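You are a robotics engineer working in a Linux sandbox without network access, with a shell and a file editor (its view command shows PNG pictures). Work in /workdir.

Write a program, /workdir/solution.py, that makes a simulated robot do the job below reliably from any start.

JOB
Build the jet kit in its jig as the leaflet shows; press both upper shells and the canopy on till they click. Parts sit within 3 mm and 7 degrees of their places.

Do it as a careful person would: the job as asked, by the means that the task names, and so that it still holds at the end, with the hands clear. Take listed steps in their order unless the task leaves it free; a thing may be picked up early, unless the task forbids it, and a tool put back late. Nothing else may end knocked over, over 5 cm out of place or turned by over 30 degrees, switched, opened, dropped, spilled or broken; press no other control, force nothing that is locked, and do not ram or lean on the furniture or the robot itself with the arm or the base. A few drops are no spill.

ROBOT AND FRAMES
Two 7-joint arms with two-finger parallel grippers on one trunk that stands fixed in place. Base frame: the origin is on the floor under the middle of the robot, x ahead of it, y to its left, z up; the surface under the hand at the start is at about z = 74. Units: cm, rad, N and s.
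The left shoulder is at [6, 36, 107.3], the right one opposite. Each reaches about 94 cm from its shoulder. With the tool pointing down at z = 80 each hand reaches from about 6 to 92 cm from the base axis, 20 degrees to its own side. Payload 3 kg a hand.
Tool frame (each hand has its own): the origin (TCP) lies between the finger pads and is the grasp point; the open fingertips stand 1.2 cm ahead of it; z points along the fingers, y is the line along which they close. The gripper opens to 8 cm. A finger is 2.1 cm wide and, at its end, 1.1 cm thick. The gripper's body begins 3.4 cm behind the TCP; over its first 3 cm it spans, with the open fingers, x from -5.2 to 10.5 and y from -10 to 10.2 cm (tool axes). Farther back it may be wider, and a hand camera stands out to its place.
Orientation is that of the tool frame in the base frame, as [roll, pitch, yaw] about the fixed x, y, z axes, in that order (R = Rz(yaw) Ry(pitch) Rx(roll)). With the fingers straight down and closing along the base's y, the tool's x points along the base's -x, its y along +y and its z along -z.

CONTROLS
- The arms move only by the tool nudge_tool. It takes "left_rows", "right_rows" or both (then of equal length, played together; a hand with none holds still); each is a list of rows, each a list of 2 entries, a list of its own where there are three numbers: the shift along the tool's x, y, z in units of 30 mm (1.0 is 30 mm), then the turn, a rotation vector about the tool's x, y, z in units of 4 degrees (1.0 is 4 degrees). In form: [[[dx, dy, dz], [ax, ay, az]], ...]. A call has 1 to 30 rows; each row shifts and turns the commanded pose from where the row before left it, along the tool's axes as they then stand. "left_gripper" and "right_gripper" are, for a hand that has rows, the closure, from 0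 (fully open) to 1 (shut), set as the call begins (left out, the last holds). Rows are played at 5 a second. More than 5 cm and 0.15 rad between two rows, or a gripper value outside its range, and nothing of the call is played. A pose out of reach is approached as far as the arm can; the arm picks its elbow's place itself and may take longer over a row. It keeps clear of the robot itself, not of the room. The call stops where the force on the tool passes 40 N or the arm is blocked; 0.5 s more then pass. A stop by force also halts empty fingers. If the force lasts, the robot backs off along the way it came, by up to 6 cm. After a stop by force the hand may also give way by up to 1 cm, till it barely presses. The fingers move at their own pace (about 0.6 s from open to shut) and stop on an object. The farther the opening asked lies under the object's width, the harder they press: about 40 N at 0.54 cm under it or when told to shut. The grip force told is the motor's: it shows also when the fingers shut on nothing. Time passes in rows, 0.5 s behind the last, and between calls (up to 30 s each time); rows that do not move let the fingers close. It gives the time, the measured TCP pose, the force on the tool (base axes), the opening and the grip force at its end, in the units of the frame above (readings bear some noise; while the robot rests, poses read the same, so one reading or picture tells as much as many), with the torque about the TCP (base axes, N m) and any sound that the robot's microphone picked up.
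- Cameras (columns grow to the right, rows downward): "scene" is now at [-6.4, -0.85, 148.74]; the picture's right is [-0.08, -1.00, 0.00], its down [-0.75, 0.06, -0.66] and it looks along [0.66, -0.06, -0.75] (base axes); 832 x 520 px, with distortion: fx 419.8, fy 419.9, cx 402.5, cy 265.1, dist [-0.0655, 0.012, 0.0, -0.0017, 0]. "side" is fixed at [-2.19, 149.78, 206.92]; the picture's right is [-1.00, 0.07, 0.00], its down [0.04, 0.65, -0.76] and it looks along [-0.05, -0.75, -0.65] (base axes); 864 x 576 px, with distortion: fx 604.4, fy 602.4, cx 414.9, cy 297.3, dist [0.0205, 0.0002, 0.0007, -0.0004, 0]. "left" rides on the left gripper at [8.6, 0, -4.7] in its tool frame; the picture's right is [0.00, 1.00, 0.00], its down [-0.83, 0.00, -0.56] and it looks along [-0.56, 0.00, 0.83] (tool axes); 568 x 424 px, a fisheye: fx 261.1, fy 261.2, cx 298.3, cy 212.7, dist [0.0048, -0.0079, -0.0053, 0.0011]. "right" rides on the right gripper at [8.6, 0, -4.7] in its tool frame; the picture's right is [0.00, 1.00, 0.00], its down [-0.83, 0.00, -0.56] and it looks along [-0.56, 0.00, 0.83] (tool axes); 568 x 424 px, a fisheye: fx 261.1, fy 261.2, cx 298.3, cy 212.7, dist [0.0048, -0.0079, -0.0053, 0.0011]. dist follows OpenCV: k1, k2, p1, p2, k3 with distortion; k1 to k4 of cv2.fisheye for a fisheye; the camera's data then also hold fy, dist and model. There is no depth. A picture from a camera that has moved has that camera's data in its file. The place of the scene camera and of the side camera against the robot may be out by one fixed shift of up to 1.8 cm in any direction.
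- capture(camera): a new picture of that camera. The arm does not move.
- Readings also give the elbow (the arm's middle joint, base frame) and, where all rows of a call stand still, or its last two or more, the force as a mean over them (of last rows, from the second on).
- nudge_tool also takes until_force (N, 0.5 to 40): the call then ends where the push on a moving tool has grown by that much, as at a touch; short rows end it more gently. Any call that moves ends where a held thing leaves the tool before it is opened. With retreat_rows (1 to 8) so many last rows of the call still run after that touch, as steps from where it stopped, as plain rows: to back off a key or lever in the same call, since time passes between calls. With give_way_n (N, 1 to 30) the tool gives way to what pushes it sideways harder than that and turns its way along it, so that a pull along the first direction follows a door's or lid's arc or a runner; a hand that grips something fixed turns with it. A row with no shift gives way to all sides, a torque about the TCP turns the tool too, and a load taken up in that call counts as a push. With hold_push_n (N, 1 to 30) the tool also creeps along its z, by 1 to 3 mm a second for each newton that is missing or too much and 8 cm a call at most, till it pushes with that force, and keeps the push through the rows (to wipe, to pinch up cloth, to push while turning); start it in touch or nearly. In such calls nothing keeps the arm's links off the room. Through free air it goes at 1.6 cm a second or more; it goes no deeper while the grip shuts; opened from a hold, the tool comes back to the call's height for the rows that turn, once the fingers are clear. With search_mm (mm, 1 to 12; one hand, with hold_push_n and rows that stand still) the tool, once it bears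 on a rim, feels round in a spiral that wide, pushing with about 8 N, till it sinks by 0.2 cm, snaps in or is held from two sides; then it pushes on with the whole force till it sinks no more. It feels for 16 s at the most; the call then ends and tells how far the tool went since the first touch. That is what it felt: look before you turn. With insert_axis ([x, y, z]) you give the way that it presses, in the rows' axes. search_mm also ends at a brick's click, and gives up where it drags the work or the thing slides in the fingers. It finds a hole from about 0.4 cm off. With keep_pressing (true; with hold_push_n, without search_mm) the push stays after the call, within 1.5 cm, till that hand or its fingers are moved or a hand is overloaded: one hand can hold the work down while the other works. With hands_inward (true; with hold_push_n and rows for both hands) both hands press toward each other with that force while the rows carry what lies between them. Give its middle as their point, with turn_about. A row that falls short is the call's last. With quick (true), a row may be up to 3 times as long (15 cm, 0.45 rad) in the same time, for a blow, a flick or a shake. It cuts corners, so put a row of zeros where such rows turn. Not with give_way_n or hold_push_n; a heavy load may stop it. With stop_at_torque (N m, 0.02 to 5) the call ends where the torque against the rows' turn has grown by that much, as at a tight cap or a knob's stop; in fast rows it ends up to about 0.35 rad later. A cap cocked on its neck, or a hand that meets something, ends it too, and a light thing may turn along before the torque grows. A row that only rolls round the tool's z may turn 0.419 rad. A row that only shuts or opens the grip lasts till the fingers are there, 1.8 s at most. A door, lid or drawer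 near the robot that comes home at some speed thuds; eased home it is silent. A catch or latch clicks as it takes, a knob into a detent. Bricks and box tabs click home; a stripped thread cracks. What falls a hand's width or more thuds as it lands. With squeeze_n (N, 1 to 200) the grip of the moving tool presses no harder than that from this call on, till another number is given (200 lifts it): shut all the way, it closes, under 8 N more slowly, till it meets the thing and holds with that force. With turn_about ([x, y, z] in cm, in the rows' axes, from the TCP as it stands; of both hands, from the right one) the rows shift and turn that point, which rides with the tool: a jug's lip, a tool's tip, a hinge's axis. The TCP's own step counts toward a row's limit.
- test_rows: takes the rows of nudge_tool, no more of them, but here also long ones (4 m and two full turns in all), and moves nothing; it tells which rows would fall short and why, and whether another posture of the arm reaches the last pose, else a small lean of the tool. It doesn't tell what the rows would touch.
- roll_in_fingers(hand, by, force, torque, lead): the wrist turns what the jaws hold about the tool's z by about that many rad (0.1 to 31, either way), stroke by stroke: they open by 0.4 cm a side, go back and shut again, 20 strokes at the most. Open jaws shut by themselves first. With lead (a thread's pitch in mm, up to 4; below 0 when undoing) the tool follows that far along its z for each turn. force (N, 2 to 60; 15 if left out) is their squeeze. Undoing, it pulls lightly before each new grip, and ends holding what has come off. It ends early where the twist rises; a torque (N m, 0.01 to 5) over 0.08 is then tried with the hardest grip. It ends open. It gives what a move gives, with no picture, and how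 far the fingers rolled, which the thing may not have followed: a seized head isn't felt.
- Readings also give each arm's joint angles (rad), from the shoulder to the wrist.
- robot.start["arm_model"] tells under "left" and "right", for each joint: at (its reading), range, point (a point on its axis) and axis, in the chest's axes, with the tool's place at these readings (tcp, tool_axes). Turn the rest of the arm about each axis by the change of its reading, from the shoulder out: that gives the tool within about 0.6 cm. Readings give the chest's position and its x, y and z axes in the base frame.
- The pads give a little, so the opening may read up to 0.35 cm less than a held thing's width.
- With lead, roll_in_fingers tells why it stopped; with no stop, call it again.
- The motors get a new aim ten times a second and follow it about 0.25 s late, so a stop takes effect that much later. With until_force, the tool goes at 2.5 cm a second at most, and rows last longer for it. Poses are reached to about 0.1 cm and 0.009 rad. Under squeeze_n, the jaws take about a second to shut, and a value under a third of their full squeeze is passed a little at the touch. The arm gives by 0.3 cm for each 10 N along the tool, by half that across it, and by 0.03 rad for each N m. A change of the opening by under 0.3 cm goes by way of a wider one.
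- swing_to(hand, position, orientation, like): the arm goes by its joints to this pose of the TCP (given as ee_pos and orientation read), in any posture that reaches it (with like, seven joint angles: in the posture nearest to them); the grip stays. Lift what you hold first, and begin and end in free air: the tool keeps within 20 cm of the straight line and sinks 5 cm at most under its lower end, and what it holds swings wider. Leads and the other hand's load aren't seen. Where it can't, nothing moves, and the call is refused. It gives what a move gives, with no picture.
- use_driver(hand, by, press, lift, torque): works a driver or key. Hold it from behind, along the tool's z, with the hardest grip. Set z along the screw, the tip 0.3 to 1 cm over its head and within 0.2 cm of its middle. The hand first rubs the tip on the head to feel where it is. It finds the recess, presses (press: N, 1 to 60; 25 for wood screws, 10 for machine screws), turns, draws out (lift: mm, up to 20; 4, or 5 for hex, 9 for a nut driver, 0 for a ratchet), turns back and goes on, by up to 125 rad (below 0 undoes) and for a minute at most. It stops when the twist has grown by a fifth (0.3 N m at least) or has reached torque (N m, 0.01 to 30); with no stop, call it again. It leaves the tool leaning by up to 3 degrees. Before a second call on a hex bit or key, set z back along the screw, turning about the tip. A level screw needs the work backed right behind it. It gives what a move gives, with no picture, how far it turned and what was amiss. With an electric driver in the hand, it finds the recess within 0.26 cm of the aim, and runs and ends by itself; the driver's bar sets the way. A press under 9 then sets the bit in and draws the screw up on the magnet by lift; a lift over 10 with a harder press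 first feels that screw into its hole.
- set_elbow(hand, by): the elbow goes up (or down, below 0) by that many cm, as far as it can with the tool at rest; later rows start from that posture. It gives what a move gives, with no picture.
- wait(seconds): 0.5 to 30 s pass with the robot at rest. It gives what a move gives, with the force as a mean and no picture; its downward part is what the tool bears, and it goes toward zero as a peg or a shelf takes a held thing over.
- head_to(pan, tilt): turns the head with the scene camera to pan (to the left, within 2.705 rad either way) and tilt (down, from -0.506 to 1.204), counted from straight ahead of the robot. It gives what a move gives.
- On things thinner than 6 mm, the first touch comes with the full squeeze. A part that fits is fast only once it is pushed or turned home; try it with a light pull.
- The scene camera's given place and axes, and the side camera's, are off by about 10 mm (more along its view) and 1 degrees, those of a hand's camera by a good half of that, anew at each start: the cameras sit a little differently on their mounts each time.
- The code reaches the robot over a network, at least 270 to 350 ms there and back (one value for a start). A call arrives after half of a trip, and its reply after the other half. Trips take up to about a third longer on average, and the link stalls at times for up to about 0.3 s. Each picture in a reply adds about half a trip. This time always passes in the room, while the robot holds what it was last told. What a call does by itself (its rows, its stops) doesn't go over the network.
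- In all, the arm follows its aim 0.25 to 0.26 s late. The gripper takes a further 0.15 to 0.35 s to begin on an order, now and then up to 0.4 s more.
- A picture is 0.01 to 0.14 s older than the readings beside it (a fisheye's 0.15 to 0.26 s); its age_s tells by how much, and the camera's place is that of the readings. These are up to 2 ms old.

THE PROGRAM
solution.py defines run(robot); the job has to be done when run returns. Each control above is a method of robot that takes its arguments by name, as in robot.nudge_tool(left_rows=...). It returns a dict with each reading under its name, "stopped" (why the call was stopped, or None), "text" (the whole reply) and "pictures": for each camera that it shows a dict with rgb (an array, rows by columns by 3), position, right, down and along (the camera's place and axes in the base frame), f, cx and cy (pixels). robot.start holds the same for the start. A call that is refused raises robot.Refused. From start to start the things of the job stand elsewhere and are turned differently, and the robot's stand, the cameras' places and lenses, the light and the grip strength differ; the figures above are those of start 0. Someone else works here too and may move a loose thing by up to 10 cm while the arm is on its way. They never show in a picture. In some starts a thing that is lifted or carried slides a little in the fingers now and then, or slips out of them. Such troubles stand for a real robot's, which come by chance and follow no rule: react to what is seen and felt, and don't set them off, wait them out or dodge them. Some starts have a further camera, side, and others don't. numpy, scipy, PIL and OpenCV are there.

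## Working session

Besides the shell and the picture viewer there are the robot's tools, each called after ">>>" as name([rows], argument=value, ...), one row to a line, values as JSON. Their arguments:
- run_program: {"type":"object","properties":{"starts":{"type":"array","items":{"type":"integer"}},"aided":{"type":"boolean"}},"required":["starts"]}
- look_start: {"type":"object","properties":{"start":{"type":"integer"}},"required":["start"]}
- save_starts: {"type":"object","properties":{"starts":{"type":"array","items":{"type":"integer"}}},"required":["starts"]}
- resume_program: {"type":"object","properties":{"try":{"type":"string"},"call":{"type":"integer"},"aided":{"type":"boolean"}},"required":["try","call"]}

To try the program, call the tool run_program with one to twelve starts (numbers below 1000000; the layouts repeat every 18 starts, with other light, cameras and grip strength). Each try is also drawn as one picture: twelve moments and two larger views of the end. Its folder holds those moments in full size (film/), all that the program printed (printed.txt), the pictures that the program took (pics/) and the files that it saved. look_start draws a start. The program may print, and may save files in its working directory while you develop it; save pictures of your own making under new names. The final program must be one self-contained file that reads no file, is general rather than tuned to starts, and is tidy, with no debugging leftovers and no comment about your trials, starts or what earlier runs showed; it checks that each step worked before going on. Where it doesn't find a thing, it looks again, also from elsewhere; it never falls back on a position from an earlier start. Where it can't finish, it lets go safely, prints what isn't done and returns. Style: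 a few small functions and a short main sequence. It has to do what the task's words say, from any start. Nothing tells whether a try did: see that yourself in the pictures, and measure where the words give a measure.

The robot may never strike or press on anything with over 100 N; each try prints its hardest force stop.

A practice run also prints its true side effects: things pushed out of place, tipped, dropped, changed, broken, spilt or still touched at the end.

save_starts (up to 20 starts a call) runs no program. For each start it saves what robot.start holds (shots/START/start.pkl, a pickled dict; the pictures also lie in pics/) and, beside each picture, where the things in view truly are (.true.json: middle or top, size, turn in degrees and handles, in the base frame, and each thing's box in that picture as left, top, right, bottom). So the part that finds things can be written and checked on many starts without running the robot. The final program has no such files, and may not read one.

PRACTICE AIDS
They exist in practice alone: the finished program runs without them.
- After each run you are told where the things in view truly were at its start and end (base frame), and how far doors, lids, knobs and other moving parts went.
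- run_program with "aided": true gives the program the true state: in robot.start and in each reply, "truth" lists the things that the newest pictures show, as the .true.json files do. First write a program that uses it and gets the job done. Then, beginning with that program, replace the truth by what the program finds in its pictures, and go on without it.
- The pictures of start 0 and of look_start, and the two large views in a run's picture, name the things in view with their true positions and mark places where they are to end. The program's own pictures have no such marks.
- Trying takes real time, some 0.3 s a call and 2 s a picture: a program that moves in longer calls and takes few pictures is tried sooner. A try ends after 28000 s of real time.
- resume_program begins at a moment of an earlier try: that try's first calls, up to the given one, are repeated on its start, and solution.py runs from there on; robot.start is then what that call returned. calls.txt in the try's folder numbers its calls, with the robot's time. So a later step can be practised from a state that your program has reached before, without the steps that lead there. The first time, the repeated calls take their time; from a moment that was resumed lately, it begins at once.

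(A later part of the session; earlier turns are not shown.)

```bash
cd /workdir; ls; ls src dev; wc -l src/*.py
```

```text
dev
pics
runs
shots
solution.py
src
start0
v
dev:
c_006_start10.pkl
c_006_start15.pkl
c_007_start10.pkl
c_007_start12.pkl
c_008_start12.pkl
c_011_start0.pkl
cal.py
geo.py
hull.pkl
lab.py
m_hull.py
m_parts.py
m_shell.py
mesh.py
mv.py
parts.pkl
shell.pkl
t_ik.py
x0.py

src:
a_base.py
b_shapes.py
c_pic.py
d_arm.py
e_fit.py
   73 src/a_base.py
  253 src/b_shapes.py
  198 src/c_pic.py
  101 src/d_arm.py
   68 src/e_fit.py
  693 total
```

```bash
cd /workdir; cat src/a_base.py src/b_shapes.py
```

```text
"""Build the swing-wing trainer kit in its jig.

The hand cameras are calibrated on the grid of the cutting mat. Each part is found by matching its
shape to pictures, gripped where the hand has room both at the part and at its place, measured again
in the fingers, eased in by touch, and looked at afterwards. Lengths are in cm, angles in degrees.
A part's frame has x aft, y to starboard and z up; the jet's and the mat's have z = 0 on the mat.
"""
import itertools
from dataclasses import dataclass, field
from functools import cached_property

import cv2
import numpy as np
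from numpy.linalg import inv, norm
from scipy.spatial.transform import Rotation

cv2.setNumThreads(1)


class Trouble(Exception):
    """A step did not work out."""


# ---------------------------------------------------------------- poses

def turn(x=0, y=0, z=0):
    return Rotation.from_euler("xyz", (x, y, z), degrees=True).as_matrix()


def pose(at=(0, 0, 0), axes=np.eye(3)):
    result = np.eye(4)
    result[:3, :3], result[:3, 3] = axes, at
    return result


def twist(step):
    """The pose for a shift and a rotation vector (rad)."""
    return pose(step[:3], Rotation.from_rotvec(step[3:]).as_matrix())


def difference(start, end):
    """The shift and rotation vector that lead from one pose to another, in the axes of the first."""
    step = inv(start) @ end
    return np.r_[step[:3, 3], Rotation.from_matrix(step[:3, :3]).as_rotvec()]


def shifted(frame, by):
    return pose(frame[:3, 3] + by, frame[:3, :3])


def between(start, end, count):
    step = difference(start, end)
    return [start @ twist(step * share) for share in np.linspace(0, 1, count + 1)[1:]]


def moved(frame, points):
    return np.asarray(points) @ frame[:3, :3].T + frame[:3, 3]


def unit(vectors):
    return vectors / (norm(vectors, axis=-1, keepdims=True) + 1e-12)


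def dot(a, b):
    return np.einsum("...i,...i", a, b)


def lattice(*axes):
    return np.stack(np.meshgrid(*axes, indexing="ij"), -1).astype(float)


UP = np.array([0.0, 0.0, 1.0])
FINGERS_DOWN = turn(y=180)


# ---------------------------------------------------------------- shapes

def loft(rings, paint, capped=True):
    """A body through rings of points, as corners and painted faces; paint may differ from ring to ring."""
    rings = np.array(rings, float)
    count, size = rings.shape[:2]
    paints = [paint] * count if isinstance(paint, str) else paint
    faces = [([i * size + j, i * size + (j + 1) % size, (i + 1) * size + (j + 1) % size, (i + 1) * size + j], paints[i])
             for i in range(count - 1) for j in range(size)]
    if capped:
        faces += [(list(range(size)), paints[0]), (list(range((count - 1) * size, count * size)), paints[-1])]
    return rings.reshape(-1, 3), faces


def oblong(x, y, length, width, z):
    return [(x + a * length / 2, y + b * width / 2, z) for a, b in ((-1, -1), (1, -1), (1, 1), (-1, 1))]


def block(x, y, length, width, bottom, top, paint):
    return loft([oblong(x, y, length, width, z) for z in (bottom, top)], paint)


def pocket(x, y, outer, inner, bottom, top, paint, floor=None):
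    return loft([oblong(x, y, *outer, bottom), oblong(x, y, *outer, top), oblong(x, y, *inner, top),
                 oblong(x, y, *inner, floor or bottom)], paint, capped=False)


def plate(outline, half_width, paint):
    return loft([[(x, y, z) for x, z in outline] for y in (-half_width, half_width)], paint)


def turned(profile, paint, y=0, z=0):
    angles = np.arange(20) * np.pi / 10
    return loft([np.c_[np.full(20, x), y + r * np.cos(angles), z + r * np.sin(angles)] for x, r in profile], paint)


def arch(x, half_width, height, roundness, base=0, sweep=(0, 180), count=13):
    angles = np.radians(np.linspace(*sweep, count))
    return [(x, half_width * np.sign(c) * abs(c) ** roundness, base + height * abs(s) ** roundness)
            for c, s in zip(np.cos(angles), np.sin(angles))]


def aerofoil(lead, trail, half_thickness):
    return [(lead + u * (trail - lead), v * half_thickness)
            for u, v in ((0, 0), (.27, 1), (.65, 1), (1, 0), (.65, -1), (.27, -1))]


def mirrored(bodies):
    return [(corners * (1, -1, 1), faces) for corners, faces in bodies]


def both_sides(*bodies):
    return list(bodies) + mirrored(bodies)


def hidden(points, eye, triangles):
    """Which points have a triangle between them and the eye."""
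    a, b, c = (triangles - eye).astype(np.float32).transpose(1, 0, 2)
    rays, normal = (points - eye).astype(np.float32), np.cross(b - a, c - a)
    depth = dot(normal, a)
    covered = rays @ (normal * np.sign(depth)[:, None]).T * .996 > np.abs(depth)
    for start, end in ((a, b), (b, c), (c, a)):
        covered &= rays @ (np.cross(start, end - start) * np.sign(depth)[:, None]).T > 0
    return covered.any(1)


class Shape:
    """Bodies as triangles, as points along their edges and as painted points on their skin."""

    def __init__(self, bodies, spacing=.2):
        polygons = [(corners[face], paint) for corners, faces in bodies for face, paint in faces]
        self.triangles = np.array([(p[0], p[i], p[i + 1]) for p, _ in polygons for i in range(1, len(p) - 1)])
        self.corners = np.vstack([corners for corners, _ in bodies])
        self.sample_skin([paint for p, paint in polygons for _ in p[2:]], 1.5 * spacing)
        self.sample_edges(bodies, spacing)
        self.centre = self.skin.mean(0)
        self.radius = norm(self.corners - self.centre, axis=1).max()
        self.cloud = np.vstack([self.skin, self.edges[::2]])

    def sample_skin(self, paints, spacing):
        a, b, c = self.triangles.transpose(1, 0, 2)
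        normals = np.cross(b - a, c - a)
        area = np.cumsum(norm(normals, axis=1)) / 2
        which = np.searchsorted(area, np.arange(spacing ** 2 / 2, area[-1], spacing ** 2))
        shares = np.outer(np.arange(len(which)), (.7549, .5698)) % 1
        shares = np.where(shares.sum(1, keepdims=True) > 1, 1 - shares, shares)
        self.skin = a[which] + shares[:, :1] * (b - a)[which] + shares[:, 1:] * (c - a)[which]
        self.normals, self.paints = unit(normals[which]), np.array([PAINTS.index(paint) for paint in paints])[which]

    def sample_edges(self, bodies, spacing):
        rows = []
        for corners, faces in bodies:
            beside = {}
            for face, paint in faces:
                for ends in zip(face, face[1:] + face[:1]):
                    beside.setdefault(tuple(sorted(ends)), []).append((corners[face].mean(0), paint))
            for (i, j), sides in beside.items():
                length, along = norm(corners[j] - corners[i]), unit(corners[j] - corners[i])
                flanks = np.array([sides[0][0], sides[-1][0]]) - corners[i]
                flanks = unit(flanks - np.outer(flanks @ along, along))
                sharp = flanks[0] @ flanks[1] > -.8 or sides[0][1] != sides[-1][1]
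                count = max(1, round(length / spacing)) * (length > .06)
                rows += [(*(corners[i] + along * length * (k + .5) / count), *along, *flanks.ravel(), length / count, sharp)
                         for k in range(count)]
        self.edges, self.along, self.flank, self.other_flank, rest = np.split(np.array(rows), [3, 6, 9, 12], 1)
        self.lengths, self.sharp = rest[:, 0], rest[:, 1] > 0

    def outline(self, eye):
        """Which edge points lie on a contour as seen from the eye."""
        across = np.cross(self.edges - eye, self.along)
        return dot(across, self.flank) * dot(across, self.other_flank) > 0


PAINTS = ["mat", "table", "grey", "white", "cream", "black", "olive", "orange", "steel", "brass", "iron", "glass", "wood",
          "khaki", "yellow"]
DECK = 2.6


def hull_bodies():
    def deck(*stations):
        return loft([[(x, -w, DECK - .55), (x, w, DECK - .55), (x, w, DECK + .02), (x, -w, DECK + .02)]
                     for x, w in stations], "white")

    def seat(x, y, length, width, height):
        return pocket(x, y, (length + .3, width + .3), (length, width), DECK + .02, DECK + .02 + height, "white")

    def bulkhead(ends, half_width, height, roundness):
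        return loft([arch(x, half_width, height, roundness, DECK) + [(x, -half_width, 2.05), (x, half_width, 2.05)]
                     for x in ends], "grey")

    return [deck((-10.07, 1.73), (-8, 1.95), (-4.1, 1.95)), deck((-4.21, 4.31), (15, 4.31), (18.59, 3.85)),
            seat(-8.59, 0, 1.8, 1.95, .36), seat(-4.01, 0, 6.15, 2.78, .35), seat(5.39, 0, 2.93, 2.93, .45),
            seat(16.65, 0, 2.55, 2.55, .3), bulkhead((-10.41, -10.05), 1.72, 2.4, .6), bulkhead((18.59, 19), 3.71, 2.64, .4),
            turned([(-12.02, .55), (-11.82, .7), (-10.45, .7)], "white", 0, 3.4),
            *both_sides(seat(-1.91, 3.09, 3.75, 1.66, .27), seat(11, 1.7, 6.75, 2.15, .68),
                        turned([(20.5, .45), (20.3, .6), (19, .6)], "white", 1.7, 3.87))]


def fixture_bodies():
    """The jig and the rests, in the mat's frame."""
    jig = both_sides(block(-6.55, 2.25, 1.7, .55, 0, 2.4, "wood"), block(-4.7, 3.4, .8, 1.45, 0, 2.4, "wood"),
                     *(block(x, 4.67, 1.7, .6, 0, 2.4, "wood") for x in (-.55, 12.45)))
    rails = [block(x, y + side * offset, length, width, 0, height, "wood")
             for x, y, length, offset, width, height in
             ((11.2, -11, 5.2, 1.15, .25, .5), (21, -11, 5.2, 1.15, .25, .5), (28.6, -12.47, 1.6, 1.28, .25, .5),
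              (34.4, -12.47, 1.6, 1.28, .25, .5), (41.4, -8.15, 4, .4, .4, .9), (41.4, -12.95, 4, .4, .4, .9),
              (-16.6, -13.03, 1.6, 1.75, .3, .8)) for side in (-1, 1)]
    bars = [block(x, y, 6.4, .8, 0, 1.3, "black") for x, y in ((30.3, 6), (30.3, 11.8), (40.3, 7.6), (40.3, 1.7))]
    return jig + rails + bars + [block(19.45, 0, .85, 3.2, 0, 2.4, "wood")]


def tub_bodies():
    return [block(0, 0, 5.95, 2.56, 0, .18, "olive")] + [
        body for x in (-1.39, 1.39) for body in (pocket(x, 0, (2.76, 2.58), (1.74, 1.63), .18, 1.56, "olive", .35),
                                                 block(x - 1.03, 0, .31, 1.94, 1.56, 2.13, "black"))]


def seat_bodies():
    return [plate([(.12, 1.3), (.12, 2.52), (.67, 2.52), (.67, 0), (-.67, 0), (-.67, 1.3)], .68, "black"),
            plate([(-.65, 1.3), (.12, 1.3), (.12, 2.46), (0, 2.46), (0, 1.41), (-.65, 1.41)], .53, "khaki"),
            block(.34, 0, .64, .89, 2.52, 3.02, "black"), block(-.05, 0, .14, .63, 2.88, 3.02, "yellow")]


def intake_bodies():
    return [plate([(-1.79, 0), (1.79, 0), (1.79, 2.33), (-2.67, 2.17), (-1.79, .4)], .735, "grey"),
            *both_sides(block(-1.41, .74, .3, .02, .74, 2.18, "orange"))]


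def spar_bodies():
    bar = [[(x * width / 2, y, z) for x, z in ((-1, .76), (1, .76), (1, 1.17), (-1, 1.17))]
           for y, width in ((1.4, 2.23), (7.8, 2.23), (8.2, 1.7))]
    return [block(0, 0, 2.8, 2.8, 0, 2.35, "cream"), *both_sides(loft(bar, "cream"))]


def tailplane_bodies():
    def blade(stations, paint):
        return loft([[(lead, y, .7 - t), (trail, y, .7 - t), (trail, y, .7 + t), (lead, y, .7 + t)]
                     for y, lead, trail, t in stations], paint)
    return [block(0, 0, 2.39, 2.39, 0, 1.82, "grey"),
            *both_sides(blade([(1.2, -1.4, 1.41, .15), (4.43, -1.4, 1.41, .15)], "grey"),
                        blade([(4.43, -1.4, 1.93, .14), (8.58, 1.8, 3.88, .08), (9.5, 2.5, 4.31, .07)], ["grey", "orange"]))]


def front_shell_bodies():
    nose = ((-5.2, 1.8, 2.36), (-3.8, 1.85, 2.49), (-2.51, 1.92, 2.63))
    cheek = [arch(x, w, h, .53, 0, (0, 78), 7) + [(x, .8, h - .4), (x, w - .55, h - .5), (x, w - .55, 0)] for x, w, h in nose]
    wall = [[(x, y, z) for y, z in ((1.93, 0), (1.92, 1), (1.88, 1.8), (1.77, 2.33), (1.37, 2.33), (1.37, 0))]
            for x in (-2.51, 4.19)]
    panel = [[(x, -.8, h - .4), (x, -.8, h - .03), (x, 0, h), (x, .8, h - .03), (x, .8, h - .4)] for x, _, h in nose[::2]]
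    return [loft(panel, "iron"), loft([arch(4.19, 1.93, 2.65, .53, count=17), arch(5.14, 1.93, 2.8, .53, count=17)], "grey"),
            *both_sides(loft(cheek, "grey"), loft(wall, "grey"), block(.9, 1.91, 5, .06, .83, 1.1, "orange"))]


def rear_shell_bodies():
    def half_width(x):
        return np.interp(x, (14.6, 18.15), (4.29, 3.85))

    def roof(x, height):
        inner = half_width(x) - 1
        rise = np.degrees(np.arcsin((1.5 / height) ** (1 / .37)))
        return arch(x, half_width(x), height, .37, 0, (rise, 180 - rise), 11) + [
            (x, -inner, 1.5), (x, -inner, 2.4), (x, inner, 2.4), (x, inner, 1.5)]

    skirts = [loft([[(x, half_width(x) - d, z) for d, z in ((0, low), (.05, 1.5), (1, 1.5), (1, low))] for x in ends], "grey")
              for *ends, low in ((0, 3.87, 0), (3.87, 6.15, 1.3), (6.15, 14.8, 0), (14.8, 18.15, .9))]
    spine = [arch(x, w, h, .54, 2.6, count=11)
             for x, w, h in ((0, 1.2, 1.54), (3, 1.2, 1.52), (6, 1.15, 1.3), (9.5, 1, 1.05), (13.6, .55, .36))]
    return [loft([roof(0, 2.8), roof(14.6, 2.77), roof(18.15, 2.65)], "grey"), loft(spine, "grey"),
            *both_sides(*skirts, pocket(15.28, 2.62, (3.72, .85), (3.35, .47), 2.4, 3.61, "grey", 2.8))]


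def canopy_bodies():
    stations = ((-3.28, .7), (-3.15, .8), (-2.12, 1.66), (-1.99, 1.7), (0, 1.82), (.13, 1.82), (2.2, 1.75), (3.17, 1.42), (3.3, 1.39))
    paints = ["iron", "glass", "iron", "glass", "iron", "glass", "glass", "iron"]
    return [loft([arch(x, 1.57, height, .57) for x, height in stations], paints)]


def fin_bodies():
    blade = [[(x, y, z) for x, y in aerofoil(lead, trail, t)] for lead, trail, t, z in ((-2.59, 2.63, .2, .93), (1.55, 3.82, .12, 5.82))]
    return [loft(blade, "orange"), block(0, 0, 3.1, .34, 0, .93, "orange"),
            plate([(-.53, 2.23), (1.49, 2.23), (1.75, 2.97), (.05, 2.97)], .21, "white")]


def wing_bodies():
    stations = ((0, -3.5, 3.93, .42), (10.41, 2.1, 5.74, .19), (11.41, 2.64, 5.91, .17))
    return [loft([[(x, y, z) for x, z in aerofoil(lead, trail, t)] for y, lead, trail, t in stations], ["grey", "orange"])]


def engine_bodies():
    profile = [(-3.32, .82), (-3.07, 1), (-1.2, 1), (-1.15, .9), (-.45, .9), (.2, 1), (3.04, 1), (3.32, .85)]
    return [turned(profile, ["steel"] * 3 + ["brass"] * 4)]


def nozzle_bodies():
    return [turned([(1.5, .66), (0, .66), (0, 1.12), (1.08, 1.15), (2.59, .9), (2.59, .85), (1.6, .7)], "iron")]


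def nose_bodies():
    return [turned([(-1.5, .75), (0, .75), (0, 1.7), (-1.1, 1.64), (-2.2, 1.46), (-3.3, 1.11), (-4.4, .64), (-5.1, .24),
                    (-5.4, .04)], "black")]


SHAPES = {
    "hull": Shape(hull_bodies(), .3), "fixtures": Shape(fixture_bodies(), .3),
    "ballast": Shape([block(0, 0, 1.54, 1.73, 0, 1.51, "steel")], .12), "tub": Shape(tub_bodies()),
    "seat": Shape(seat_bodies(), .12), "intake": Shape(intake_bodies(), .15), "engine": Shape(engine_bodies()),
    "tailplane": Shape(tailplane_bodies(), .25), "spar": Shape(spar_bodies(), .25),
    "front shell": Shape(front_shell_bodies(), .25), "rear shell": Shape(rear_shell_bodies(), .35),
    "fin": Shape(fin_bodies()), "canopy": Shape(canopy_bodies()), "nozzle": Shape(nozzle_bodies(), .15),
    "nose cone": Shape(nose_bodies()),
    "starboard wing": Shape(wing_bodies(), .25), "port wing": Shape(mirrored(wing_bodies()), .25)}
```

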